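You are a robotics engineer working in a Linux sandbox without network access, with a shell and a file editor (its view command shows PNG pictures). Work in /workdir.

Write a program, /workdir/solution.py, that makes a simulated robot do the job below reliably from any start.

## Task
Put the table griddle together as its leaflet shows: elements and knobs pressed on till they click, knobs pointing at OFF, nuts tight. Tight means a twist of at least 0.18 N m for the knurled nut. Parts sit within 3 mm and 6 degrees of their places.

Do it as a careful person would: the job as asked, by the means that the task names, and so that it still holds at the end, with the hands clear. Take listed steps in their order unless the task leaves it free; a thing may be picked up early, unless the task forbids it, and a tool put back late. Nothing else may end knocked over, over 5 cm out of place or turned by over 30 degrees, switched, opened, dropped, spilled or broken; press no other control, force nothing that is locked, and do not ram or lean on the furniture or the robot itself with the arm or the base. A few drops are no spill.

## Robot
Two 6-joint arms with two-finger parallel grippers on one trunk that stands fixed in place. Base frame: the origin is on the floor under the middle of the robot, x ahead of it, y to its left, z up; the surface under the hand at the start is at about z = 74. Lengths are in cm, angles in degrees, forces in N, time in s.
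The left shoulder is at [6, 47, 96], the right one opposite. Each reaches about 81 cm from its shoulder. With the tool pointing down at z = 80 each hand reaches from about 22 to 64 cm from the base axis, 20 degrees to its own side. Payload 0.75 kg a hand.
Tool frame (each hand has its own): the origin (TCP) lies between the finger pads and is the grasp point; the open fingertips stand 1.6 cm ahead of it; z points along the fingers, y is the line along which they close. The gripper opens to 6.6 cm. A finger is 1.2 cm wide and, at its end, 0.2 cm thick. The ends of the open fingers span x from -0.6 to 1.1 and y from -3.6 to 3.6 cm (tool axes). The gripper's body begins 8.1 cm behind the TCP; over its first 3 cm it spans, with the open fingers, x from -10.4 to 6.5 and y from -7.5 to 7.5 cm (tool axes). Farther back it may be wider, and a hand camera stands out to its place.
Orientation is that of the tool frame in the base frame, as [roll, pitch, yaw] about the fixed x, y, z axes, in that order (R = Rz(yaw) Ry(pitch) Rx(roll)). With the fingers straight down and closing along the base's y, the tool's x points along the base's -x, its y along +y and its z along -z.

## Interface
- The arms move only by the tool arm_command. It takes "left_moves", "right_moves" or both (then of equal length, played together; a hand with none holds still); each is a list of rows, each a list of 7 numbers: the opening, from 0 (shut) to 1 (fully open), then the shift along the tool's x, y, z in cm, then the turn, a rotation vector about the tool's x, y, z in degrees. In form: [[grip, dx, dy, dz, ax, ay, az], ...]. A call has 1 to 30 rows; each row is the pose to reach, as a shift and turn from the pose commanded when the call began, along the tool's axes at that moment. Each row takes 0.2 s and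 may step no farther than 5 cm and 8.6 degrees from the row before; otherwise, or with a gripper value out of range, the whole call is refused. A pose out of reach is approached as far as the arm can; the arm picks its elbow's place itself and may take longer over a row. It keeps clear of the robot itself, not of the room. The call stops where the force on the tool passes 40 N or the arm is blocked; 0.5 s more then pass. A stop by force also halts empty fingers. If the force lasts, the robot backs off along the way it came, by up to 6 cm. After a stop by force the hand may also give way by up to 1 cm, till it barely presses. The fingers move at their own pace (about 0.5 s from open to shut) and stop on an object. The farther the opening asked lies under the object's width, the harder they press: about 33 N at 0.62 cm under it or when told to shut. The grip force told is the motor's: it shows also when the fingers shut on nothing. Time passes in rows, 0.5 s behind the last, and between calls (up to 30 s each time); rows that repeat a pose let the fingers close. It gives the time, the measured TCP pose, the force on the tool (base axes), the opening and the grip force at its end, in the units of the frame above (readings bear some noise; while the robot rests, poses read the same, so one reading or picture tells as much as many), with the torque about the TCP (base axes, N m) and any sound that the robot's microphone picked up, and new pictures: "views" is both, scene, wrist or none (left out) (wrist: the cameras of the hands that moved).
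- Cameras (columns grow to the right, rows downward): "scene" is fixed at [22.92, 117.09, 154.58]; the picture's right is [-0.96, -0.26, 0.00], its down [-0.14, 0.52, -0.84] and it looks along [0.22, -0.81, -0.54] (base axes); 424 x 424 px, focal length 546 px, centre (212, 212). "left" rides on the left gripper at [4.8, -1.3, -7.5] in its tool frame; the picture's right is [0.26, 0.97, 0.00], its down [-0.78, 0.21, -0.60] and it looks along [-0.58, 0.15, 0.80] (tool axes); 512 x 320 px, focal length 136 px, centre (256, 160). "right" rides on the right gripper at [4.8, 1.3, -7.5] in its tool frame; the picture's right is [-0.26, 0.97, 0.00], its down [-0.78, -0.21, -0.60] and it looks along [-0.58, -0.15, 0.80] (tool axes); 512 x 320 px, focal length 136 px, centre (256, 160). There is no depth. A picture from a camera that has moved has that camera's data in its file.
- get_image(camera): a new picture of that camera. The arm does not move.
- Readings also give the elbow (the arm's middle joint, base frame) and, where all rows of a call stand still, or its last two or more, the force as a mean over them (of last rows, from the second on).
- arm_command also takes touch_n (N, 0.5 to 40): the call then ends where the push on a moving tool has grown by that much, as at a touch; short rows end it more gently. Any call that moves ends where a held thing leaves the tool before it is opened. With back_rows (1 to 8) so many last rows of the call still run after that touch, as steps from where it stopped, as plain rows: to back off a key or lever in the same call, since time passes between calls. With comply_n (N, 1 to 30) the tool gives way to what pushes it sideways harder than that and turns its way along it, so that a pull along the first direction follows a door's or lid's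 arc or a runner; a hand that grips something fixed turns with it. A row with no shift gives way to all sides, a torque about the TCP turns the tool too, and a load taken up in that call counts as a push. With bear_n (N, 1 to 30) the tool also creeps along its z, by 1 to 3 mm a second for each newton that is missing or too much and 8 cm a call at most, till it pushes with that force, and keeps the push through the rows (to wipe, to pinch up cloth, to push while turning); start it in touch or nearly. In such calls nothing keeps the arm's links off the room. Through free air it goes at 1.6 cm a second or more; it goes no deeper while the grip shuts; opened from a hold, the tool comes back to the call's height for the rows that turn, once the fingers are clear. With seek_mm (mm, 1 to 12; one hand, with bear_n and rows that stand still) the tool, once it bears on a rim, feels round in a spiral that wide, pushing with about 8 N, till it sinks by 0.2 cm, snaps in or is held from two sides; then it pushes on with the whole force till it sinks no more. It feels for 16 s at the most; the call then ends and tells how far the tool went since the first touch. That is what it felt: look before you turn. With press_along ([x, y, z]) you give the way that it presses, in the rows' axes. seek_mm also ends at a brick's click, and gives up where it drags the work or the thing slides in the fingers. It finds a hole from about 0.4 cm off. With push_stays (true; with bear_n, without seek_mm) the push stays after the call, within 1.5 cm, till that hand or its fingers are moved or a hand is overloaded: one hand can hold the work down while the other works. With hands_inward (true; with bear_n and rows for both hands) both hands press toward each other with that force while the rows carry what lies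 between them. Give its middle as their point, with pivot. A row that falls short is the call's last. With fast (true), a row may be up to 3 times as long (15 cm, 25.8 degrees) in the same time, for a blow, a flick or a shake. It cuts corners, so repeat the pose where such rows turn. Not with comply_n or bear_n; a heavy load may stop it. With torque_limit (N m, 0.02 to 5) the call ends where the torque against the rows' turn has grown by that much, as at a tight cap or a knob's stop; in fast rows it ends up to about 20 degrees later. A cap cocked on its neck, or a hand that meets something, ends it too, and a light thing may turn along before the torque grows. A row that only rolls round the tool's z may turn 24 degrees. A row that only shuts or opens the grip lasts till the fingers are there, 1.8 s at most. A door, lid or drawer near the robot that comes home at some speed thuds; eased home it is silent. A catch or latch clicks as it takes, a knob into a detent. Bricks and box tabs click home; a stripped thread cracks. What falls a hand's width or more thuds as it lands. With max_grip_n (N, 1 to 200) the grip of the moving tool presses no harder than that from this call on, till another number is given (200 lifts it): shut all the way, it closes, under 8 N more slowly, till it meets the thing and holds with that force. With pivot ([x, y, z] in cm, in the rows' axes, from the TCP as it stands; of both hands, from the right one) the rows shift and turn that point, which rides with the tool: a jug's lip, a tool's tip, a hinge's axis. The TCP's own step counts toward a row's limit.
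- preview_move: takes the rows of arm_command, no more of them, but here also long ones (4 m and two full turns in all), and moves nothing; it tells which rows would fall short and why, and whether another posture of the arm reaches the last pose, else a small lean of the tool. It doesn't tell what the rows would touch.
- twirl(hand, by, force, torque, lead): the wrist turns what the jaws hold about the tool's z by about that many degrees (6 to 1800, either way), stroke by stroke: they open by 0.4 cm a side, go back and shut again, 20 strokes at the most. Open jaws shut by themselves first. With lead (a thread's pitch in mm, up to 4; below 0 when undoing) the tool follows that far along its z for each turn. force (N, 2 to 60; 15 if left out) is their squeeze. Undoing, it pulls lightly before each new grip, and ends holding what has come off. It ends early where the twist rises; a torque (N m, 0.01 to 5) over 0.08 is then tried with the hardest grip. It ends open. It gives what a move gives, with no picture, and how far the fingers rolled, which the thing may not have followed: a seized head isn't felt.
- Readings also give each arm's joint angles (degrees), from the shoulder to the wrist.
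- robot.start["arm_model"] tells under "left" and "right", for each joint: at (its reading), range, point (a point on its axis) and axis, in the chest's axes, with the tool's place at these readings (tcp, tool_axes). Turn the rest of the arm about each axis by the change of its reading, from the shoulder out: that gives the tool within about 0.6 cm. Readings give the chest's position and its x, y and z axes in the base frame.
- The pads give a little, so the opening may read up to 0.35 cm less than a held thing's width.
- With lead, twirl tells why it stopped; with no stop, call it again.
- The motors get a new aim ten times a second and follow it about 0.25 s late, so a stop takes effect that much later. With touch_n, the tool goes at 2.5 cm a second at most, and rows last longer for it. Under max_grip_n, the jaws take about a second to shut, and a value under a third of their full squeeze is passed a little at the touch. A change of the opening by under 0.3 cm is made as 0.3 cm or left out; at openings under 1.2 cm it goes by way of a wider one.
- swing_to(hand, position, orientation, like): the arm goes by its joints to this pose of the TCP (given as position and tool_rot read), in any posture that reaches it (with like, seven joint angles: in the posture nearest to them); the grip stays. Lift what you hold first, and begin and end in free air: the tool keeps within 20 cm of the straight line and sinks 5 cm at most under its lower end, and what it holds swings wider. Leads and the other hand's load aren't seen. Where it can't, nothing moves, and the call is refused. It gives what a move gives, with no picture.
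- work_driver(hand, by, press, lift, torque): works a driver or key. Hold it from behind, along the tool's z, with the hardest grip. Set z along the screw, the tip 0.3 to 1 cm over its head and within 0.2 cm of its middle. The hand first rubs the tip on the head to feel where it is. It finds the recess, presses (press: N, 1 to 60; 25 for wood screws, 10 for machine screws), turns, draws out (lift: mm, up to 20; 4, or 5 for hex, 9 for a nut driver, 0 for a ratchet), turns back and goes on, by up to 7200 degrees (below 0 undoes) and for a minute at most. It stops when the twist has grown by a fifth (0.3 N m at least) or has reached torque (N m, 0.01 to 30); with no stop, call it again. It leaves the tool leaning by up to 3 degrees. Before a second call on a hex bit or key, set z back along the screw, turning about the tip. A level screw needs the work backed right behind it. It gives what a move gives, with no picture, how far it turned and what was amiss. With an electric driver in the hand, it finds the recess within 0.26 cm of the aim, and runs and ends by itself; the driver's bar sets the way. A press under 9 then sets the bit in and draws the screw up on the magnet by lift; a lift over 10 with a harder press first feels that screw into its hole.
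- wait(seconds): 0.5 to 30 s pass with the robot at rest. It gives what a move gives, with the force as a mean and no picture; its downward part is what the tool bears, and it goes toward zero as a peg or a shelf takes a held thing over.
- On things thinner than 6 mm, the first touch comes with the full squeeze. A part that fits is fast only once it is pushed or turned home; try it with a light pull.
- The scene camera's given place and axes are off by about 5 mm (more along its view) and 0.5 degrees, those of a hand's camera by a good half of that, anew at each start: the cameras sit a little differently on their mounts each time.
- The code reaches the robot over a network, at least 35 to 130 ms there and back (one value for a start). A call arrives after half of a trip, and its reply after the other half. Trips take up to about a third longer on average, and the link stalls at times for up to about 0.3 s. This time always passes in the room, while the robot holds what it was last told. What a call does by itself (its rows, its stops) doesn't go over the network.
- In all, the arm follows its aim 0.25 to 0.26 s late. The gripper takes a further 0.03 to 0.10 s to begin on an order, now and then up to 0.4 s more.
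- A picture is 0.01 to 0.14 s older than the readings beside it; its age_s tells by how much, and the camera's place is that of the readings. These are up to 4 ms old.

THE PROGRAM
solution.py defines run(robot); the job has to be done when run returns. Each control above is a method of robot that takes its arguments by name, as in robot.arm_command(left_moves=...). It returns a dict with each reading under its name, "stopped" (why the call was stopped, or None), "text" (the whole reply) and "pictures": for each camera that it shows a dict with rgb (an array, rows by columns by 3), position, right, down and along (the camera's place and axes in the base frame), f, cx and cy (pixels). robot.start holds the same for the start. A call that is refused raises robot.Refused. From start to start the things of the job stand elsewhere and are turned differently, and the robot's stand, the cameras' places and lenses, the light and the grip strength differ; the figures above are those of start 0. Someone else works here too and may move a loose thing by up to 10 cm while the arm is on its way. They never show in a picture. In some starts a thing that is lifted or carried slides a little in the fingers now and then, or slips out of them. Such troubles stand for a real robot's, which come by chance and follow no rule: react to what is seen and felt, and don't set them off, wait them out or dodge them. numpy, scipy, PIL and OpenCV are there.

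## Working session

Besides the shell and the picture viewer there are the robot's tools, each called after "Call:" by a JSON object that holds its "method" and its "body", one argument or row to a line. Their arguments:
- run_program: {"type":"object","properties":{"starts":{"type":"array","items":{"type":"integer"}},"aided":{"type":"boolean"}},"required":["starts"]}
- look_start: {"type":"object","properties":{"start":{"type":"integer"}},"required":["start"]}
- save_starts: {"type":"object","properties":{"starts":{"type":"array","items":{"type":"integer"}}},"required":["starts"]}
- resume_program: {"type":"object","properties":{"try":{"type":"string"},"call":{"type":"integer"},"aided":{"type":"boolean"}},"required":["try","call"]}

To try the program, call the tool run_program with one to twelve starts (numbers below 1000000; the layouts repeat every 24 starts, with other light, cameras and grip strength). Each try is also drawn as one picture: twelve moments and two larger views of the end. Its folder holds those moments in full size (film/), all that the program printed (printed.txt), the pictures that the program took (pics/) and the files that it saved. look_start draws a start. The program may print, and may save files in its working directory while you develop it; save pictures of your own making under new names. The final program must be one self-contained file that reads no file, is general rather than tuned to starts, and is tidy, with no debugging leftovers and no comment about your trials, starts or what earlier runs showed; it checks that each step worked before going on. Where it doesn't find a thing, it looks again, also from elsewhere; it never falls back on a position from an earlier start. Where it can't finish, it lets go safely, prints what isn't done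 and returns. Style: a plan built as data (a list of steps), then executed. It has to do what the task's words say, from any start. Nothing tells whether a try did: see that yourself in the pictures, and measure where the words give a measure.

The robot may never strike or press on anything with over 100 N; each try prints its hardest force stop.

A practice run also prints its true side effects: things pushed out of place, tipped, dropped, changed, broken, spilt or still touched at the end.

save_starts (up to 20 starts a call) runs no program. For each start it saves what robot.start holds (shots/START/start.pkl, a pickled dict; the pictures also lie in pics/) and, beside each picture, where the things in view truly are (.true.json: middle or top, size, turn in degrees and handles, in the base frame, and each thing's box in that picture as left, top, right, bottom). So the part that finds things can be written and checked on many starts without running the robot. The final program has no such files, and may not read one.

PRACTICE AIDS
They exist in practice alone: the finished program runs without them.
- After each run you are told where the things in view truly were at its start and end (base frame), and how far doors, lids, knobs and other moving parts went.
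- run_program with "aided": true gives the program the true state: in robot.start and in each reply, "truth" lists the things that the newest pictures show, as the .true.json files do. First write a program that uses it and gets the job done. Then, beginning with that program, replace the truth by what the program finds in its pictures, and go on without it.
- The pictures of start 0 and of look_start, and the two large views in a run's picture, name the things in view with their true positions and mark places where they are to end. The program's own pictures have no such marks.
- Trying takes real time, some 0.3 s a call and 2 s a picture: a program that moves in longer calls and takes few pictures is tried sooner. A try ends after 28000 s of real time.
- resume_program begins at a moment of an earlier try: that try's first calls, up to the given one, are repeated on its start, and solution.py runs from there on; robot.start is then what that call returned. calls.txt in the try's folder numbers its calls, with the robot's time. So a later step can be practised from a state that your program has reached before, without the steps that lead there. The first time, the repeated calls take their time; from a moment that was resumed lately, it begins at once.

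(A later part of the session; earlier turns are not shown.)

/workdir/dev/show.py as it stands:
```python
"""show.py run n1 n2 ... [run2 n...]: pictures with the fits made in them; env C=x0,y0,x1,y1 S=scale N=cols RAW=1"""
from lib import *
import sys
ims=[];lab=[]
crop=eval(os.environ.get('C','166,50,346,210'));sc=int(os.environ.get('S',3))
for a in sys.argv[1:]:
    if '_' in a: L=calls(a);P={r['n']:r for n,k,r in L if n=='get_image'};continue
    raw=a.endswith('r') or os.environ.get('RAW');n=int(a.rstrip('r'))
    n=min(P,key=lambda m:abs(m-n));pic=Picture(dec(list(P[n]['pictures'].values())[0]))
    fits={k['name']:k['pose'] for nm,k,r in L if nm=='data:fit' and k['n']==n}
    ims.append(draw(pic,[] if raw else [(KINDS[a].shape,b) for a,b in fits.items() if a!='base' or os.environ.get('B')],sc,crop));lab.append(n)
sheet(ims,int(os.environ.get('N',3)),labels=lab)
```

```bash
cd /workdir/dev; head -c 29000 src/l_fitter.py
```

```text
NUT_TORQUE, NUT_LEAD = 0.28, 1.0


class Fitter(Handler):
    """Slides the base, and fits the parts to it."""

    def goal(self, name, seat, base_pose=None):
        base = self.world.base if base_pose is None else Thing("base", base_pose)
        return Goal(self.arms, KINDS[name], base.pose @ seat, Relief([base] + self.world.fitted))

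    def best_hold(self, arm, bites, poses):
        """The grip on the base that suits an arm best at all of some poses, with the base in view if possible."""
        grips = Kind(None, bites=bites, lean=42).grips()
        costs = grip_costs(arm, poses, grips).sum(axis=0) + [
            grip.cost + 1.5 * (inverse(grip.pose)[0, 3] > 8) for grip in grips]
        tools = self.world.base.pose @ np.array([grip.pose for grip in grips])
        costs[self.world.relief().depth(tools, BODY_POINTS, 1.0) > -0.5] = np.inf
        note(2, "hold", arm.hand, costs.min(), carry(grips[costs.argmin()].pose, BITE), 180 - tilt_of(grips[costs.argmin()].pose))  #D
        return grips[costs.argmin()] if np.isfinite(costs.min()) else None

    def lay_hands(self, grips):
        """Brings the open hands to their grips on the base."""
        base = self.world.base
        for arm in self.arms:
            self.park(arm)
        for arm, grip in grips.items():
            arm.opening = grip.opening
        play_together({arm: arm.track(*self.route(arm, raised(base.pose @ grip.pose, 5), OPEN))
                       for arm, grip in grips.items()})
        pictures = {arm: arm.picture() for arm in grips}
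        if not any(self.shows(picture, base, ROUGH) for picture in pictures.values()):
            raise Missing(base)
        for arm, grip in grips.items():
            self.shows(pictures[arm], base, ROUGH)
            arm.approach(raised(base.pose @ grip.pose, 3))
            arm.approach(base.pose @ grip.pose, clear=2.5)

    def slide(self, arms, end, push, squeeze):
        """Slides the base. A hand pushes harder the farther it stays behind, and lifts if it bears down.

        Squeeze is the force with which it also presses away from its shoulder.
        """
        base = self.world.base
        start = flat_pose(*base.pose[:3, 3], yaw_of(base.pose))
        holds = [inverse(start) @ arm.pose for arm in arms]
        points = np.array([arm.pose[:3, 3] for arm in arms])
        ways = unit((carry(end @ inverse(start), points) - points) * LEVEL)
        outward = unit((points - [SHOULDERS[arm.hand] for arm in arms]) * LEVEL)
        forces = push * ways + squeeze * np.cross(ways, np.cross(outward, ways))
        path, pace, halts, errors = [start] + slide_path(start, end, 0.6), 1, 0, 0 * ways
        while halts < 12:
            path = path[pace:] or path[-1:]
            tracks = {}
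            for arm, hold, force, error in zip(arms, holds, forces, errors):
                force[:2] /= max(1, abs(arm.lean(force)[0]) / WAIST_STRAIN, norm(force[:2]) / 20)
                aim = (arm.joints_at(path[0] @ hold) - arm.lags.mean(axis=0)
                       + arm.lean(force + 14 * min(error[2] + 0.6, 0) * UP))
                aim[0] = np.clip(aim[0], arm.joints[0] - WAIST_STRAIN, arm.joints[0] + WAIST_STRAIN)
                tracks[arm] = np.linspace(arm.aim, np.clip(aim, JOINT_LOW, JOINT_HIGH), 5)[1:]
            play_together(tracks)
            errors = np.array([arm.error(path[0] @ hold, BITE)[:3] for arm, hold in zip(arms, holds)])
            lags, loads = (errors * ways).sum(axis=1, keepdims=True), np.array([arm.force for arm in arms])
            note(2, "slide", len(path), *[np.r_[e, f.round(1), arm.force.round()] for arm, e, f in zip(arms, errors, forces)])  #D
            self.world.put(base, shift(*-errors.mean(axis=0) * LEVEL) @ path[0])
            if len(path) == 1 and lags.max() < 0.6:
                break
            aside = (errors * LEVEL - lags * ways).mean(axis=0) * (len(arms) - 1)
            efforts = np.linalg.norm(loads, axis=1, keepdims=True)
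            excess = np.maximum(efforts - 29, 0)
            pace = sum(lags.max() < lag and efforts.max() < effort for lag, effort in ((1.2, 32), (0.3, 20)))
            halts += pace == 0 or len(path) == 1
            forces = forces + (1.8 * lags + 0.25 * excess.sum() - 0.6 * excess) * ways + 1.8 * aside
            forces[:, 2] = np.clip(forces[:, 2] + 0.3 * loads[:, 2], 0, 12)

    def leave_base(self, arms):
        """Takes the hands off the base and looks where it stands."""
        play_together({arm: np.linspace(arm.aim, arm.joints - arm.lags.mean(axis=0), 4)[1:] for arm in arms})
        for arm in arms:
            arm.opening = arm.width + 1.2
        play_together({arm: [arm.aim] * 2 for arm in arms})
        play_together({arm: arm.track(raised(arm.pose, 5), speed=6) for arm in arms})
        picture = arms[0].picture()
        for arm in arms:
            self.park(arm)
        if not self.shows(picture, self.world.base, ROUGH * 2):
            self.find_again(self.world.base)
        note(0, "base moved", self.world.base.pose[:3, 3], yaw_of(self.world.base.pose))  #D

    def holds_toward(self, bites, end):
        """The grips at some bites on the base that take it farthest toward a pose, and how far."""
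        start = self.world.base.pose
        for farthest in slide_path(start, end, 1.0)[::-1]:
            grips = {arm: self.best_hold(arm, bites[arm], [start, farthest]) for arm in bites}
            if all(grips.values()):
                return grips, farthest
        return {}, start

    def move_base(self, bites, end, take_hold, push, squeeze):
        """Lays hands on the base and slides it as far toward a pose as they reach, if they do at all."""
        grips, farthest = self.holds_toward(bites, end)
        if not grips:
            return False
        try:
            self.lay_hands(grips)
            take_hold()
            self.slide(list(bites), farthest, push, squeeze)
        except Trouble as trouble:
            print("Trying again:", trouble)
            note(0, "TROUBLE", trouble)  #D
        self.leave_base(list(bites))
        return True

    def base_is_at(self, pose, tolerance):
        error = to_twist(inverse(pose) @ self.world.base.pose)
        return norm(error[:2]) + abs(error[5]) * RAD * 10 < tolerance

    def clear_lane(self, end, then, seats):
        """Moves aside what lies in the base's way to a pose, keeping a later pose free too."""
        world = self.world
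        ghosts = [Thing("base", pose) for pose in slide_path(world.base.pose, end) + [then]]
        ranks = {thing: sum(other.pose[1, 3] < thing.pose[1, 3] for other in world.loose(thing.name))
                 for thing in world.things}

        def next_in_the_way():
            options = []
            for thing in in_the_way(world, end):
                own = [seat.pose for seat in seats if seat.name == thing.name]
                own.sort(key=lambda pose: (end @ pose)[1, 3])
                if thing.name == "pin block":
                    goal = Goal(self.arms, thing.kind, thing.pose if thing.home is None else thing.home, Relief([]))
                elif own and thing.kind.fixing != "slot":
                    goal = self.goal(thing.name, own[ranks[thing]], end)
                else:
                    raise Impasse(f"the {thing.name} is in the base's way")
                options.append((thing, choose_hop(self.arms, world, thing, goal, ghosts)))
                if options[-1][1].cost < HOP_COST + 6:
                    break
            note(1, "clear", [(t.name, round(float(c.cost), 1)) for t, c in options])  #D
            thing, choice = min(options, key=lambda option: option[1].cost, default=(None, None))
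            if thing and not choice.arm:
                raise Impasse(f"the {thing.name} can't be moved out of the base's way")
            return thing, choice

        for _ in range(len(world.things)):
            if not in_the_way(world, end):
                self.review(end[:3, 3])
            if not in_the_way(world, end):
                return
            self.persist(lambda thing, choice: not thing or self.hop(thing, choice), next_in_the_way)
        raise Impasse("the base's way does not get clear")

    def draw_to(self, end, then, seats):
        """Clears a lane, and draws the base to a pose by its side walls."""
        base = self.world.base
        wall = 13.35 * np.sign(base.pose[1, 0])

        def take_hold():
            for arm in self.arms:
                arm.grip(0)
                if abs(arm.width - 1.5) > 0.5:
                    raise Trouble("the fingers missed the base's wall")

        if not np.allclose(end, base.pose):
            self.clear_lane(end, then, seats)
            if base.home is None:
                base.home = base.pose
        for _ in range(5):
            if self.base_is_at(end, 1.6):
                return
            self.move_base({arm: [(wall * arm.side, y, 4.75, 90, 1.5, 0) for y in (-1.2, 0.3, 4.2)]
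                            for arm in self.arms}, end, take_hold, 6.5, 0.0)
        raise Impasse("the base did not slide to its place")

    def work_pose(self, stages):
        """Where the base has to stand for the first stage, as a rehearsal shows, and where for the last."""
        self.world.settle()
        for end, then in itertools.islice(work_poses(self.arms, self.world, stages), 2 + 2 * len(stages)):
            with suppress(Impasse):
                Rehearsal(self).go_through(end, then, stages)
                return end, then
        raise Impasse("there is no place for the base at which the arms reach all of it")

    def draw_base(self, stages):
        self.draw_to(*self.work_pose(stages), sum(stages, []))

    def push_base(self, arms, edge, end, push, squeeze):
        """Pushes the base by the corners of its near edge (1) or far edge (-1), each hand on its own side."""
        base = self.world.base
        facing = np.sign(base.pose[1, 0])

        def take_hold():
            play_together({arm: arm.track(shift(*base.pose[:3, :3] @ (arm.side, edge, 0) * -0.6 * facing) @ arm.pose,
                                          speed=2) for arm in arms})

        near = set(in_the_way(self.world, base.pose))
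        ends = [pose for pose in slide_path(base.pose, end, 1.0) if near >= set(in_the_way(self.world, pose))]
        bites = {arm: [(14.4 * arm.side * facing, 10.15 * edge * facing, 3.8, 45 * arm.side * edge, 1.7, 0)]
                 for arm in arms}
        return bool(ends) and self.move_base(bites, ends[-1], take_hold, push, squeeze)

    def return_base(self):
        """Pushes the base back, steering it so that both hands share the load.

        Where it stands askew, the end that is ahead is first drawn level with the other.
        """
        base = self.world.base
        facing = np.sign(base.pose[1, 0])
        for attempt in range(0 if base.home is None else 6):
            way = (base.home - base.pose)[:3, 3] * LEVEL
            now, then = (yaw_of(pose) - 90 * facing for pose in (base.pose, base.home))
            bearing, most = np.arctan2(way[1], way[0]) / RAD, 18 - 3 * attempt
            swing = then + np.clip(bearing - then, -24, 24) / 2 - now
            course = turn(z=np.clip(bearing, now + swing / 2 - most, now + swing / 2 + most))[:3, 0]
            if way @ course < 2.5:
                return
            arm, askew = self.arms[int(now > 0)], abs(now) > 12 and swing * np.sign(now) < -8 and way[0] > 6
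            pivot = shift(-12 * arm.side * facing)
            level = base.pose @ pivot @ turn(z=3 * np.sign(now) - now) @ inverse(pivot)
            if not (askew and attempt % 2 == 0 and self.push_base([arm], -1, level, 9.0, 0.0)):
                self.push_base(self.arms, 1, shift(*course * (way @ course)) @ base.pose @ turn(z=swing), 9.0, 3.0)

    def return_block(self):
        """Takes the pin block back to where it stood, or just short of the base."""
        block = self.world.named("pin block")[0]
        if block.home is not None:
            relief, outline = self.world.relief(block), block.kind.shape.samples[:, :3]
            steps = sorted(itertools.product(range(-3, 4), repeat=2), key=norm)
            spots = [shift(*step) @ block.home for step in steps if norm(step) < 3.3]
            spots = [spot for margin in (2.0, 1.0) for spot in spots if relief.depth(spot, outline, margin) < 0.05
                     and self.world.in_work_area(spot[:3, 3], 1.0)]
            if not spots:
                raise Impasse("the pin block's place is not free")
            self.bring([block], lambda: Goal(self.arms, block.kind, spots[0], relief, [0]),
                       lambda arm, twin: self.set_down(arm, spots[0] @ twin))

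    def line_up(self, arm, seat, doubt):
        """Looks at the base and the load; returns the tool's pose with the load on its seat."""
        picture = arm.picture()
        self.measure_load(arm, picture)
        self.measure(picture, self.world.base, doubt)
        goal = self.world.base.pose @ seat @ inverse(arm.held)
        if arm.margin(goal) < -1:
            raise Trouble(f"the {arm.load.name} is held so that its seat is out of reach")
        return goal

    def feel_in(self, arm, seat):
        """Sets the load on its seat's mouth again and again, in a spiral, until it goes in."""
        kind, drift = arm.load.kind, np.zeros(3)
        height = max(kind.entry, DECK - seat[2, 3]) + 2
        self.travel(arm, raised(self.world.base.pose @ seat, height) @ inverse(arm.held))
        goal = self.line_up(arm, seat, ROUGH * 0.5)
        for attempt in range(20):
            point = arm.held[:3, 3]
            if attempt % 5 == 0:
                arm.approach(raised(goal, kind.entry + 0.5), point, 0.3)
                goal = self.line_up(arm, seat, FINE)
            radius = 0.9 * kind.play * np.sqrt(attempt)
            offset = radius * np.array([np.cos(2.4 * attempt), np.sin(2.4 * attempt), 0])
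            arm.approach(shift(*(offset + drift)) @ raised(goal, kind.entry), point, 0.3, 0.95)
            error = -arm.error(goal, point)
            enough = min(max(kind.bed - 0.02 * attempt, 0.33 - 0.006 * attempt),
                         kind.entry - kind.drop(inverse(arm.held)) - 0.1)
            note(1, "peck", attempt, "offset", offset[:2], "at", error, "sunk", kind.entry - error[2], "of", enough)  #D
            if arm.clicked or kind.entry - error[2] > enough and norm(error[:2]) < 0.22 + radius:
                return goal
            drift += 0.4 * (offset - error[:3]) * LEVEL
        raise Trouble(f"the {arm.load.name} did not go in")

    def slot_in(self, arm, seat):
        """Lowers a sheet corner first, weaving to find the groove, and slides it to the groove's end.

        Where it misses the groove, the rim turns it level; then the other corner has its turn.
        """
        entry, half = arm.load.kind.entry, arm.load.kind.shape.samples[:, 0].max()
        self.travel(arm, raised(self.world.base.pose @ seat, entry + 2) @ inverse(arm.held))
        goal = self.line_up(arm, seat, ROUGH * 0.5)
        along, across, _ = (self.world.base.pose @ seat)[:3, :3].T
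        pivot = shift(*carry(goal, BITE))
        tilted = {end: pivot @ turn(*end * across / half / RAD) @ inverse(pivot) @ goal for end in (-1, 1)}
        first = max(tilted, key=lambda end: arm.margin(tilted[end]))
        for attempt in range(8):
            end, pose = (-first, goal) if attempt % 2 else (first, tilted[first])
            dip = 1 - end * carry(inverse(arm.held), BITE)[0] / half
            lead, weave = end * along * (1 + 0.12 * attempt), across * (0.3 + 0.04 * attempt) * (-1) ** (attempt // 2)
            arm.approach(shift(*-lead) @ raised(pose, entry + dip), clear=0.5, beyond=0.15)
            arm.play(arm.aims_for([
                arm.joints + arm.steps(arm.held[:3, 3], weave * np.sin(8 * part) * min(2 - 1.4 * part, 1) - part * UP)
                for part in np.linspace(0, dip + 0.25, 31)[1:]]))
            note(1, "weave", attempt, -arm.error(goal, BITE)[:3] @ np.c_[along * end, across, UP], arm.force)  #D
            arm.move(*(shift(*part * lead) @ raised(pose, entry - 0.35) for part in (-0.8, 1.2)), speed=1.2)
            note(1, "slid", attempt, -arm.error(goal, BITE)[:3] @ np.c_[along * end, across, UP], arm.force)  #D
            arm.move(shift(*0.6 * lead) @ raised(pose, entry - 0.9), raised(pose, -0.25), speed=1.2)
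            note(1, "slot", attempt, -arm.error(goal, BITE)[:3] @ np.c_[along * end, across, UP], arm.force)  #D
            if -arm.error(goal, BITE)[2] < 0.35 + 0.08 * attempt:
                arm.bear(6)
                arm.sway(2)
                note(1, "slot end", -arm.error(goal, BITE)[:3] @ np.c_[along * end, across, UP], arm.force)  #D
                arm.held = inverse(arm.pose) @ self.world.base.pose @ seat
                return
        raise Trouble(f"the {arm.load.name} did not go in")

    def sink(self, arm, goal):
        """Lowers the load from its seat's mouth to the bottom, and sways it so that it settles."""
        kind, axes = arm.load.kind, arm.load.pose[:3, :3]
        point, drop = arm.held[:3, 3], kind.drop(inverse(arm.held))
        left = max(-arm.error(goal, point)[2] - drop, 0)
        arm.ramp(arm.steps(point, -(left + 0.1) * UP), 2 + int(left / 0.25))
        if kind.rub:
            arm.rub(axes @ kind.rub)
            note(1, "rub", -arm.error(goal, point), arm.force)  #D
            arm.bear(6)
        if kind.snug:
            steps = arm.lean(axes @ kind.snug)
            arm.ramp(steps, 3)
            arm.sway(3)
            note(1, "snug", -arm.error(goal, point), arm.force)  #D
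            arm.ramp(-steps, 2)
        for force in (3, 3.5, 5):
            if force > 3:
                arm.bear(3 + force)
            arm.sway(force)
            left = -arm.error(goal, point)[2] - drop
            note(1, "sink", force, -arm.error(goal, point), "drop", drop, arm.force)  #D
            if left < 0.2:
                return
        if left > 0.45:
            raise Trouble(f"the {arm.load.name} sticks above its seat")

    def press(self, arm, goal, forces=(10, 16, 21, 25)):
        """Presses straight down, harder and harder until it clicks."""
        with suppress(Trouble):
            for force in forces:
                if not arm.clicked:
                    arm.bear(force)
                    note(1, "press", force, -arm.error(goal, BITE)[:3], arm.force)  #D

    def pat(self, arm, thing, seat):
        """Presses a part home with the fingertips: until it clicks, or swaying until it lies flat."""
        base, grips = self.world.base, Kind(None, bites=thing.kind.pats).grips()
        costs = grip_costs(arm, [base.pose @ seat], grips)[0] + [
            grip.cost + norm(to_twist(inverse(arm.pose) @ thing.pose @ grip.pose)[3:]) / 200 for grip in grips]
        grip = grips[costs.argmin()]
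        self.travel(arm, raised(base.pose @ seat @ grip.pose, 3), grip.width)
        self.shows(arm.picture(), base, FINE * 4)
        goal = base.pose @ seat @ grip.pose
        arm.approach(raised(goal, 0.4), clear=0.5, beyond=0.6)
        if thing.kind.fixing == "click":
            self.press(arm, goal, (12, 20, 25, 29, 32, 35))
        else:
            for force in (2.5, 3.5, 5, 6, 7):
                arm.bear(3 + force)
                arm.sway(force)
                note(1, "pat", force, -arm.error(goal, BITE), arm.force)  #D
                if -arm.error(goal, BITE)[2] < 0.05 * force:
                    break
        self.let_go(arm, 0)
        if thing.kind.fixing == "click" and not arm.clicked:
            raise Trouble(f"the {thing.name} did not click")

    def wind_back(self, arm, hold, roll):
        """Opens the fingers around the nut, and rolls the wrist back for a stroke."""
        base = self.world.base
        arm.grip(4.0)
        if norm(arm.error(base.pose @ hold, UP)[:3] * (1, 1, 1.4)) > 0.43 or not arm.aim_known:
            self.let_go(arm, 0)
            arm.fix_aim()
            arm.move(raised(base.pose @ hold, 2.5))
            self.measure(arm.picture(), base, ROUGH * 0.5)
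            arm.arrive(base.pose @ hold, 1.5)
            arm.relax()
        arm.ramp(ROLL * (roll - arm.aim[5]), 14)

    def spin(self, arm, hold):
        """Runs the nut down by one long stroke in a light grip; returns whether it ran freely."""
        self.wind_back(arm, hold, -155)
        arm.grip(2.2)
        with suppress(Trouble):
            arm.ramp(ROLL * 310, 20, torque_limit=NUT_TORQUE / 2)
        note(1, "spin", -arm.error(self.world.base.pose @ hold, UP)[:3], arm.width, arm.joints[5], (arm.aim - arm.joints)[5])  #D
        return arm.aim_known

    def tighten(self, arm, hold):
        """Turns the nut in a hard grip; returns whether it took the full twist and hardly moved."""
        self.wind_back(arm, hold, -60)
        reply = self.robot.twirl(hand=arm.hand, by=90, force=60, torque=NUT_TORQUE, lead=NUT_LEAD)
        arm.read(reply)
        arm.lose_aim()
        arm.opening = arm.width
        note(1, "twirl", -arm.error(self.world.base.pose @ hold, UP)[:3], arm.width, reply["fingers rolled"], reply["stopped"])  #D
        return "torque" in (reply["stopped"] or "") and reply["fingers rolled"] < 45

    def screw(self, arm, goal):
        """Spins the nut down and tightens it, with the fingertips well above the base's wall."""
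        hold = inverse(self.world.base.pose) @ raised(goal, 0.18)
        arm.relax()
        arm.load.pose, arm.load = arm.pose @ arm.held, None
        for stroke in range(16):
            with suppress(Trouble):
                if (not self.spin(arm, hold) and stroke > 3 or stroke > 7) and self.tighten(arm, hold):
                    return
        raise Impasse("the nut does not get tight")

    def check(self, arm, thing, seat):
        """Looks whether a part that was let go sits on its seat; in doubt, from more sides."""
        base, kind, gains = self.world.base, thing.kind, []
        points = kind.shape.samples[:, :3] * (1 if kind.period else UP)
        arm.grip(OPEN)
        for roll in (None, 0, 80, -80):
            picture = arm.picture() if roll is None else self.view(arm, thing.middle, 15, roll)
            if picture is None or not self.shows(picture, base, FINE * 9):
                continue
            if not roll or not gains:
                offset, doubt, gains = np.eye(4), ASTRAY, []
            seated = self.world.fit(picture, thing, EXACT, base.pose @ seat)
            astray = self.world.fit(picture, thing, doubt, base.pose @ seat @ offset)
            offset, doubt = inverse(base.pose @ seat) @ picture.pose @ astray.pose, astray.covariance + EXACT
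            thing.pose = base.pose @ seat @ offset
            gains.append(astray.quality - seated.quality)
            gaps = carry(offset, points) - points
            gaps[:, 2] *= np.where(gaps[:, 2] > 0, 0.6, 0.4)
            near = np.linalg.norm(gaps, axis=1).max() < kind.leeway + 0.05 * min(thing.refits, 2)
            middle = points.mean(axis=0)  #D
            note(0, "CHECK", thing.name, "seated", seated.quality, "astray", astray.quality, "share", seated.share, carry(offset, middle) - middle, to_twist(offset)[3:], near)  #D
            keep("fit", n=picture.n, name=thing.name, pose=astray.pose)  #D
            if seated.quality > kind.sure - 0.12 and (near or len(gains) > bool(kind.rub) and np.mean(gains) < 0.03):
                thing.pose, thing.seat = base.pose @ seat, seat
                return
        thing.refits += 1
        trouble = Impasse if kind.fixing in ("click", "screw") else Askew if thing in self.world.plates else Trouble
        raise trouble(f"the {thing.name} does not sit right")

    def check_ends(self, thing, seat):
        """Looks at a sheet from the side, to see whether one of its ends rests on the groove's rim."""
        base, length = self.world.base, np.ptp(thing.kind.shape.samples[:, 0])
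        perched = []
        for arm in self.nearest_first(thing.middle):
            picture = self.side_view(arm, thing, 35)
            if picture and self.shows(picture, base, FINE * 9):
                fit = self.world.fit(picture, thing, PERCHED, base.pose @ seat)
                offset = inverse(base.pose @ seat) @ picture.pose @ fit.pose
                note(0, "CHECK ENDS", thing.name, arm.hand, fit.quality, fit.share, to_twist(offset))  #D
                keep("fit", n=picture.n, name=thing.name, pose=fit.pose)  #D
                if abs(offset[2, 0]) * length < 0.7:
                    return
                perched.append((fit.quality, offset))
        if perched:
            thing.pose = base.pose @ seat @ max(perched, key=lambda entry: entry[0])[1]
            thing.seat = None
            raise Askew(f"one end of the {thing.name} rests on the rim")

    def fit(self, name, seat):
        """Fits one more part of a kind."""
        def finish(arm, twin):
            thing = arm.load
            if thing.kind.fixing == "slot":
                self.slot_in(arm, seat @ twin)
            else:
                fasten = {"lay": self.sink, "click": self.press, "screw": self.screw}[thing.kind.fixing]
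                fasten(arm, self.feel_in(arm, seat @ twin))
            self.let_go(arm, 0.6)
            if thing.kind.pats and not arm.clicked:
                self.pat(arm, thing, seat @ twin)
            self.check(arm, thing, seat @ twin)
            if thing.kind.fixing == "slot":
                self.check_ends(thing, seat @ twin)
        self.bring(self.world.loose(name), lambda: self.goal(name, seat), finish)


class Rehearsal(Fitter):
    """Goes through steps on a copy of the world without moving, to see whether they can be done."""

    def __init__(self, fitter):
        self.arms, self.world = fitter.arms, deepcopy(fitter.world)

    def go_through(self, end, then, stages):
        _quiet.append(1)  #D
        try:  #D
            self._go(end, then, stages)  #D
        except Impasse as impasse:  #D
            _quiet.pop(); note(0, "REHEARSAL fails:", impasse); raise  #D
        _quiet.pop()  #D
    def _go(self, end, then, stages):  #D
        self.draw_to(end, then, sum(stages, []))
        for seat in stages[0]:
            self.fit(seat.name, seat.pose)
        if stages[1:]:
            self.work_pose(stages[1:])

    def review(self, point):
        """Nothing has been moved in a rehearsal."""

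    def move_base(self, bites, end, *_):
        self.world.put(self.world.base, self.holds_toward(bites, end)[1])

    def hop(self, thing, choice):
        thing.home, thing.pose = thing.pose, choice.spot
        return True

    def fit(self, name, seat):
        goal = self.goal(name, seat)
        for _ in range(4):
            thing, choice = self.choose(self.world.loose(name), goal)
            if choice.spot is None:
                thing.pose, thing.seat = self.world.base.pose @ seat, seat
                return
            self.hop(thing, choice)
        raise Impasse(f"the {name} does not get to its seat")
```

View /workdir/v/a.png

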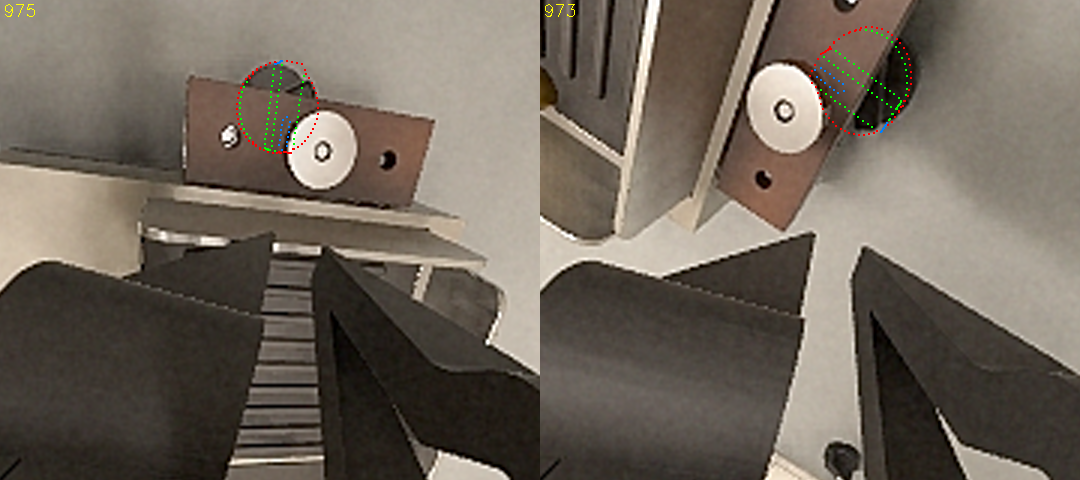

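```bash
cd /workdir/dev; ls ../runs/040_start91/film; cat film.py; grep -n "candidates\|examine" ../runs/040_start91/log.txt | tail -8; RAW=1 N=3 S=2 python show.py 040_start91 963 965 967 969 971 973
```

```text
00_0s.png
01_45s.png
02_122s.png
03_194s.png
04_299s.png
05_472s.png
06_656s.png
07_864s.png
08_1067s.png
09_1314s.png
10_1622s.png
11_1961s.png
import sys,glob
from PIL import Image, ImageDraw
f=sorted(glob.glob(f'/workdir/runs/{sys.argv[1]}/film/*'));ks=[int(a) for a in sys.argv[2:]] or range(12)
o=Image.new('RGB',(400*min(4,len(ks)),400*((len(ks)+3)//4)))
for k,i in enumerate(ks):
    im=Image.open(f[i]).crop((120,0,520,400));ImageDraw.Draw(im).text((4,4),f[i].split('/')[-1],fill='yellow');o.paste(im,(400*(k%4),400*(k//4)))
o.save('/workdir/v/a.png')
365:2 [381 645s] candidates heating element [(0.16, 54.6, -5.7), (0.09, 47.1, -12.5), (0.21, 56.4, -7.4), (0.06, 45.1, -13.6), (0.19, 55.1, -11.4), (0.05, 56.0, -4.0), (0.08, 48.9, -7.8)]
366:2 [381 645s] candidates heating element [(0.26, 54.7, -6.1), (0.24, 52.1, -7.8), (0.19, 46.5, -6.1), (0.13, 47.9, -13.2), (0.2, 54.4, -4.4), (0.21, 56.5, -7.5), (0.18, 46.6, -7.1)]
367:1 [387 661s] examine [(0.87, 50.4, -19.9, 74.6, 0), (0.8, 50.4, -19.9, 74.5, 0)]
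829:2 [969 1864s] candidates knob [(0.04, 49.2, 27.7), (0.12, 28.0, 20.6), (0.07, 56.2, -22.2), (0.18, 72.3, 24.0), (0.23, 73.5, 32.1), (0.23, 84.6, 36.4), (0.03, 55.8, 3.5)]
830:2 [969 1864s] candidates knob [(0.62, 40.2, 12.9), (0.28, 47.6, 8.4)]
831:2 [969 1864s] candidates knob [(0.11, 41.8, -3.0), (0.12, 40.3, 0.6), (0.15, 47.1, -12.1), (0.07, 44.7, -11.5), (0.53, 40.1, 12.9)]
832:2 [969 1864s] candidates knob [(0.05, 35.6, 8.1), (0.07, 39.9, -1.7), (0.32, 45.7, -10.5), (0.08, 38.5, 2.1), (0.18, 42.0, -2.8), (0.11, 41.7, -4.2), (0.09, 43.8, -7.0)]
833:1 [975 1878s] examine [(0.55, 40.1, 12.8, 77.3, 0), (0.5, 40.3, 12.8, 75.9, 9), (0.44, 39.8, 12.6, 79.5, 0), (0.44, 40.0, 12.7, 77.2, 12)]
```

View /workdir/v/a.png

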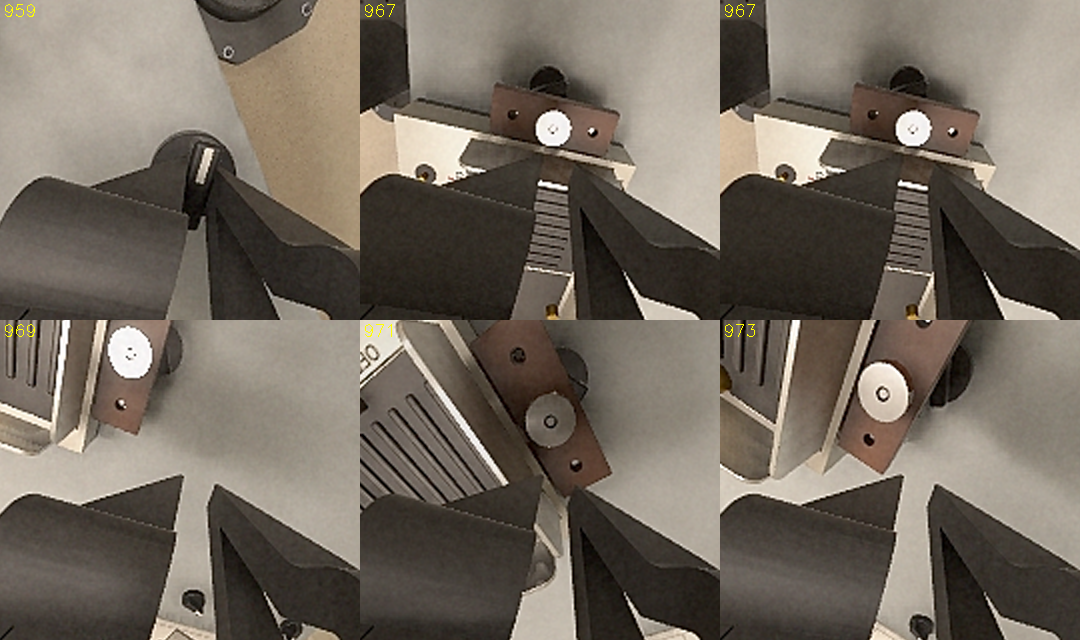

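```bash
cd /workdir/dev; for r in 040_start92 040_start94 040_start95 038_start81; do echo == $r; awk '/== step 19/{f=1} /== step 20/{f=0} f && /^[01] /' ../runs/$r/log.txt | cut -c1-175 | tr -s ' ' | grep -v choose| head -28; done
```

```text
== 040_start92
0 [751 1422s] == step 19 cpu 81.62
0 [751 1422s] pick grease cup right [ 32.46 -41.6 74. ] lean 6.0 skew None opening 6.5 [ 10.45 16.46 132.86 3.49 37.73 -3.26]
1 [757 1434s] gripped 5.08 of 5.2 [-0.2 0.02 -0.02 0.21 -0.32 -0.17]
1 [764 1449s] peck 0 offset [0. 0.] at [ 0.03 -0.07 0.93 -0.19 0.06 -0.06] sunk 0.47 of 0.62
1 [765 1452s] peck 1 offset [-0.05 0.05] at [-0.11 0.03 0.77 -0.19 0.27 0.15] sunk 0.63 of 0.6
1 [767 1457s] sink 3 [-0.35 0.04 -0.04 -0.67 0.99 0.35] drop 0 [-4.3 -5.5 13.4]
0 [772 1462s] CHECK grease cup seated 0.53 astray 0.64 share 0.75 [-0.05 0.42 0.23] [-11.09 2.31 -1.43] False
0 [774 1466s] CHECK grease cup seated 0.47 astray 0.62 share 0.75 [-0.11 0.48 0.75] [-7.81 7. 0.15] False
0 [776 1469s] CHECK grease cup seated 0.41 astray 0.67 share 0.8 [-0.03 0.33 0.52] [-17.34 2.77 0.41] False
0 [778 1475s] CHECK grease cup seated 0.39 astray 0.66 share 0.77 [0.01 0.34 0.44] [-16.96 1.26 0.18] False
0 [778 1475s] TROUBLE the grease cup does not sit right
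0 [784 1486s] FOUND at once grease cup [ 32.67 -17.64 79.16] 23.21
0 [784 1486s] pick grease cup right [ 32.67 -17.64 79.16] lean 6.0 skew None opening 6.5 [ 60.82 17.13 123.07 -44.28 37.37 99.4 ]
1 [790 1500s] gripped 5.08 of 5.2 [-0.04 0.08 -0.06 -0.07 -0.11 -0.18]
1 [797 1513s] peck 0 offset [0. 0.] at [ 0.06 -0.03 0.92 -0.16 -0.07 0.1 ] sunk 0.48 of 0.62
1 [798 1516s] peck 1 offset [-0.05 0.05] at [0.14 0.18 0.98 0.41 0.02 0.16] sunk 0.42 of 0.6
1 [799 1519s] peck 2 offset [ 0.01 -0.1 ] at [ 0.06 -0.11 0.95 -0.07 -0.07 0.11] sunk 0.45 of 0.58
1 [800 1523s] peck 3 offset [0.08 0.1 ] at [ 0.05 0.07 0.94 -0.07 0.12 0.09] sunk 0.46 of 0.56
1 [801 1526s] peck 4 offset [-0.14 -0.03] at [-0.09 0.09 0.94 0.34 -0.07 0.06] sunk 0.46 of 0.54
1 [804 1532s] peck 5 offset [ 0.14 -0.09] at [ 0.07 -0.1 0.48 -0.07 0.17 0.21] sunk 0.92 of 0.52
1 [806 1537s] sink 3 [ 0.07 -0.12 -0.17 -0.44 0.4 0.2 ] drop 0 [-0.3 0.8 0.6]
0 [811 1542s] CHECK grease cup seated 0.74 astray 0.76 share 0.75 [-0.08 0.05 -0.16] [ 1.71 0.31 -0.59] True
== 040_start94
0 [756 1426s] == step 19 cpu 83.27
0 [756 1426s] pick grease cup right [ 61.43 -40.61 74. ] lean 6.0 skew None opening 6.5 [ 8.55 51.7 63.2 -4.84 58.54 44.02]
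1 [763 1440s] gripped 5.08 of 5.2 [ 0.1 0.13 -0.01 -0.03 0.05 -0.33]
1 [770 1455s] peck 0 offset [0. 0.] at [ 0.26 -0.04 0.45 -0.2 -0.15 0.15] sunk 0.95 of 0.62
1 [771 1459s] peck 1 offset [-0.05 0.05] at [-0.02 0.2 1.24 0.33 -0.22 0.13] sunk 0.16 of 0.6
1 [772 1462s] peck 2 offset [ 0.01 -0.1 ] at [-0.04 -0.12 0.86 -0.05 0.1 -0.02] sunk 0.54 of 0.58
1 [773 1466s] peck 3 offset [0.08 0.1 ] at [ 0.05 0.08 0.83 -0.05 0.1 0.08] sunk 0.57 of 0.56
1 [775 1470s] sink 3 [ 0.54 0.2 0.1 0.07 -0.39 0.08] drop 0 [ 1.2 -0.9 16.9]
0 [780 1476s] CHECK grease cup seated 0.42 astray 0.49 share 0.78 [-0.04 0.28 0.28] [-5.98 -1.5 -0.29] False
0 [782 1479s] CHECK grease cup seated 0.38 astray 0.51 share 0.77 [-0.02 0.48 0.34] [-11.78 -3.28 -0.72] False
0 [784 1482s] CHECK grease cup seated 0.41 astray 0.51 share 1.0 [0. 0.6 0.41] [-13.09 -1.65 0.56] False
0 [786 1488s] CHECK grease cup seated 0.42 astray 0.47 share 1.0 [-0.01 0.62 0.46] [-12.94 -0.33 -0.44] False
0 [786 1488s] TROUBLE the grease cup does not sit right
0 [792 1500s] FOUND at once grease cup [ 32.15 -18.89 79. ] 25.41
0 [792 1500s] pick grease cup right [ 32.15 -18.89 79. ] lean 24.0 skew None opening 6.5 [ 46.97 22.16 107.73 0.08 49.45 -149.3 ]
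1 [799 1518s] gripped 5.08 of 5.2 [ 0.05 -0.06 -0.16 0.14 0.34 -0.08]
1 [806 1531s] peck 0 offset [0. 0.] at [ 0.07 -0.04 0.49 -0.29 0.06 -0.24] sunk 0.91 of 0.62
1 [808 1535s] sink 3 [ 0.03 0.01 -0.14 -0.39 0.43 -0.14] drop 0 [-1.3 -0.6 3.6]
0 [813 1540s] CHECK grease cup seated 0.91 astray 0.93 share 1.0 [-0.01 0.02 -0.2 ] [ 0.19 0.37 -0.2 ] True
== 040_start95
0 [781 1506s] == step 19 cpu 79.83
0 [781 1506s] pick grease cup right [ 60.25 -28.61 74. ] lean 6.0 skew None opening 6.5 [ 16.82 56.69 53.2 7.45 68.53 -73.67]
1 [788 1523s] gripped 5.08 of 5.2 [ 0.11 -0.12 -0.04 0.09 0.15 -0.1 ]
1 [795 1537s] peck 0 offset [0. 0.] at [ 0.22 -0.06 0.94 -0.09 -0.16 0.28] sunk 0.46 of 0.62
1 [796 1541s] peck 1 offset [-0.05 0.05] at [-0.09 0.04 0.95 -0.05 0.15 0.18] sunk 0.45 of 0.6
1 [797 1544s] peck 2 offset [ 0.01 -0.1 ] at [-0.01 -0.1 0.88 -0.12 0.04 0.08] sunk 0.52 of 0.58
1 [798 1547s] peck 3 offset [0.08 0.1 ] at [ 0.21 0.27 1.34 0.32 -0.18 0.31] sunk 0.06 of 0.56
1 [799 1551s] peck 4 offset [-0.14 -0.03] at [-0.28 -0.12 0.88 -0.23 0.12 0.17] sunk 0.52 of 0.54
1 [801 1553s] SLID False 0.54 0.61 1.83 [-0.15 -0.01 0.12 -0.61 6.38 0.31]
1 [802 1557s] peck 5 offset [ 0.14 -0.09] at [ 0.11 -0.06 0.83 -0.11 0.02 0.09] sunk 0.57 of 0.52
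1 [804 1562s] sink 3 [ 0.55 0.01 0.15 0.02 -0.15 0.12] drop 0 [-1.1 -2.8 11.1]
0 [809 1567s] CHECK grease cup seated 0.39 astray 0.44 share 0.75 [0.04 0.21 0.47] [-10. 1.74 1.04] False
0 [811 1570s] CHECK grease cup seated 0.33 astray 0.7 share 0.76 [0.09 0.49 0.38] [-19.64 -1.45 -0.29] False
0 [813 1574s] CHECK grease cup seated 0.45 astray 0.7 share 1.0 [0.07 0.27 0.38] [-20.14 -0.97 -0.15] False
0 [815 1580s] CHECK grease cup seated 0.39 astray 0.61 share 1.0 [0.05 0.28 0.35] [-22.45 -0.62 -0.32] False
0 [815 1580s] TROUBLE the grease cup does not sit right
0 [821 1591s] FOUND at once grease cup [ 31.31 -14.3 78.99] 25.98
0 [821 1591s] pick grease cup right [ 31.31 -14.3 78.99] lean 18.0 skew None opening 6.5 [ 48.91 28.82 96.57 7.14 61.34 -146.52]
1 [828 1609s] gripped 5.11 of 5.2 [ 0.04 -0.03 -0.1 -0.06 -0.02 -0.04]
1 [836 1626s] peck 0 offset [0. 0.] at [ 0.04 0. 0.54 -0.08 0.09 -0.01] sunk 0.86 of 0.62
1 [838 1631s] sink 3 [-0.1 0.01 -0.02 -0.36 0.54 -0.14] drop 0 [-1.3 -0.6 7.3]
0 [843 1636s] CHECK grease cup seated 0.84 astray 0.84 share 0.76 [ 0.08 0.08 -0.08] [-0.61 -1.23 0.09] True
== 038_start81
0 [744 1408s] == step 19 cpu 91.01
0 [744 1408s] pick grease cup right [ 27.07 -17.1 74. ] lean 12.0 skew None opening 4.7 [ 61.82 24.53 118.04 -20.43 37.55 98.85]
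1 [750 1419s] gripped 3.28 of 3.4 [ 0.05 0.16 0.06 -0.38 0.21 0.33]
1 [757 1434s] peck 0 offset [0. 0.] at [-0.01 0.16 0.98 0.14 0.1 -0.14] sunk 0.42 of 0.62
1 [758 1438s] peck 1 offset [-0.05 0.05] at [-0.06 -0.04 0.97 0.11 0.41 -0.08] sunk 0.43 of 0.6
1 [759 1441s] peck 2 offset [ 0.01 -0.1 ] at [ 0.15 -0.17 0.95 -0.04 0.02 -0.34] sunk 0.45 of 0.58
1 [760 1444s] peck 3 offset [0.08 0.1 ] at [-0.05 0.19 0.89 -0.05 0.24 -0.4 ] sunk 0.51 of 0.56
1 [761 1448s] peck 4 offset [-0.14 -0.03] at [-0.03 -0.04 1.19 0.46 0.14 -0.16] sunk 0.21 of 0.54
1 [764 1454s] peck 5 offset [ 0.14 -0.09] at [ 0.09 0.06 1.04 0.07 -0.12 0.16] sunk 0.36 of 0.52
1 [765 1458s] peck 6 offset [-0.05 0.17] at [ 0.05 0.13 0.99 -0.02 0.06 0. ] sunk 0.41 of 0.5
1 [766 1461s] peck 7 offset [-0.09 -0.17] at [-0.04 -0.32 1.19 0.18 0.14 -0.2 ] sunk 0.21 of 0.48
1 [767 1464s] peck 8 offset [0.19 0.07] at [ 0.31 -0.03 1.19 0.26 -0.03 -0.14] sunk 0.21 of 0.46
1 [768 1468s] peck 9 offset [-0.2 0.08] at [-0.28 0.18 1.18 0.24 -0.03 0.05] sunk 0.22 of 0.44
1 [771 1474s] peck 10 offset [ 0.1 -0.21] at [ 0.12 -0.04 1.09 0.24 -0.03 -0.12] sunk 0.31 of 0.42
1 [772 1478s] peck 11 offset [0.07 0.23] at [ 0.29 0.3 1.23 0.53 -0.43 -0.13] sunk 0.17 of 0.4
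1 [773 1481s] peck 12 offset [-0.22 -0.13] at [-0.2 -0.06 1.25 0.5 -0.12 -0.17] sunk 0.15 of 0.38
1 [774 1484s] peck 13 offset [ 0.25 -0.06] at [ 0.11 -0.17 1.03 0.12 0.24 -0.15] sunk 0.37 of 0.36
1 [776 1489s] sink 3 [0.03 0.36 0.36 0.49 0.18 0.59] drop 0 [-4.2 -3.2 19.8]
1 [778 1494s] sink 3.5 [-0.08 0.33 0.37 0.41 0.36 1.04] drop 0 [-0.8 0.3 9.1]
1 [780 1498s] sink 5 [-0.13 0.26 0.35 0.26 0.5 1.79] drop 0 [1.2 1.8 8.5]
0 [785 1503s] CHECK grease cup seated 0.53 astray 0.75 share 0.81 [0.24 0.06 0.48] [ 0.88 16.37 0.64] False
0 [787 1507s] CHECK grease cup seated 0.5 astray 0.64 share 0.76 [0.06 0.1 0.64] [-1.07 10.05 0.79] False
0 [789 1510s] CHECK grease cup seated 0.55 astray 0.66 share 1.0 [0.07 0.08 0.49] [ 0.22 10.1 1.18] False
0 [791 1516s] CHECK grease cup seated 0.6 astray 0.67 share 1.0 [0.1 0.08 0.33] [-0.23 10.48 0.66] False
0 [791 1516s] TROUBLE the grease cup does not sit right
0 [797 1528s] FOUND at once grease cup [ 34.78 -16.72 79.04] 15.61
0 [797 1528s] pick grease cup right [ 34.78 -16.72 79.04] lean 6.0 skew None opening 6.5 [ 55.13 28.7 98.1 -18.89 58.4 38.59]
1 [803 1541s] gripped 5.1 of 5.2 [-0.05 0.06 -0.01 -0.1 -0.16 0.26]
```

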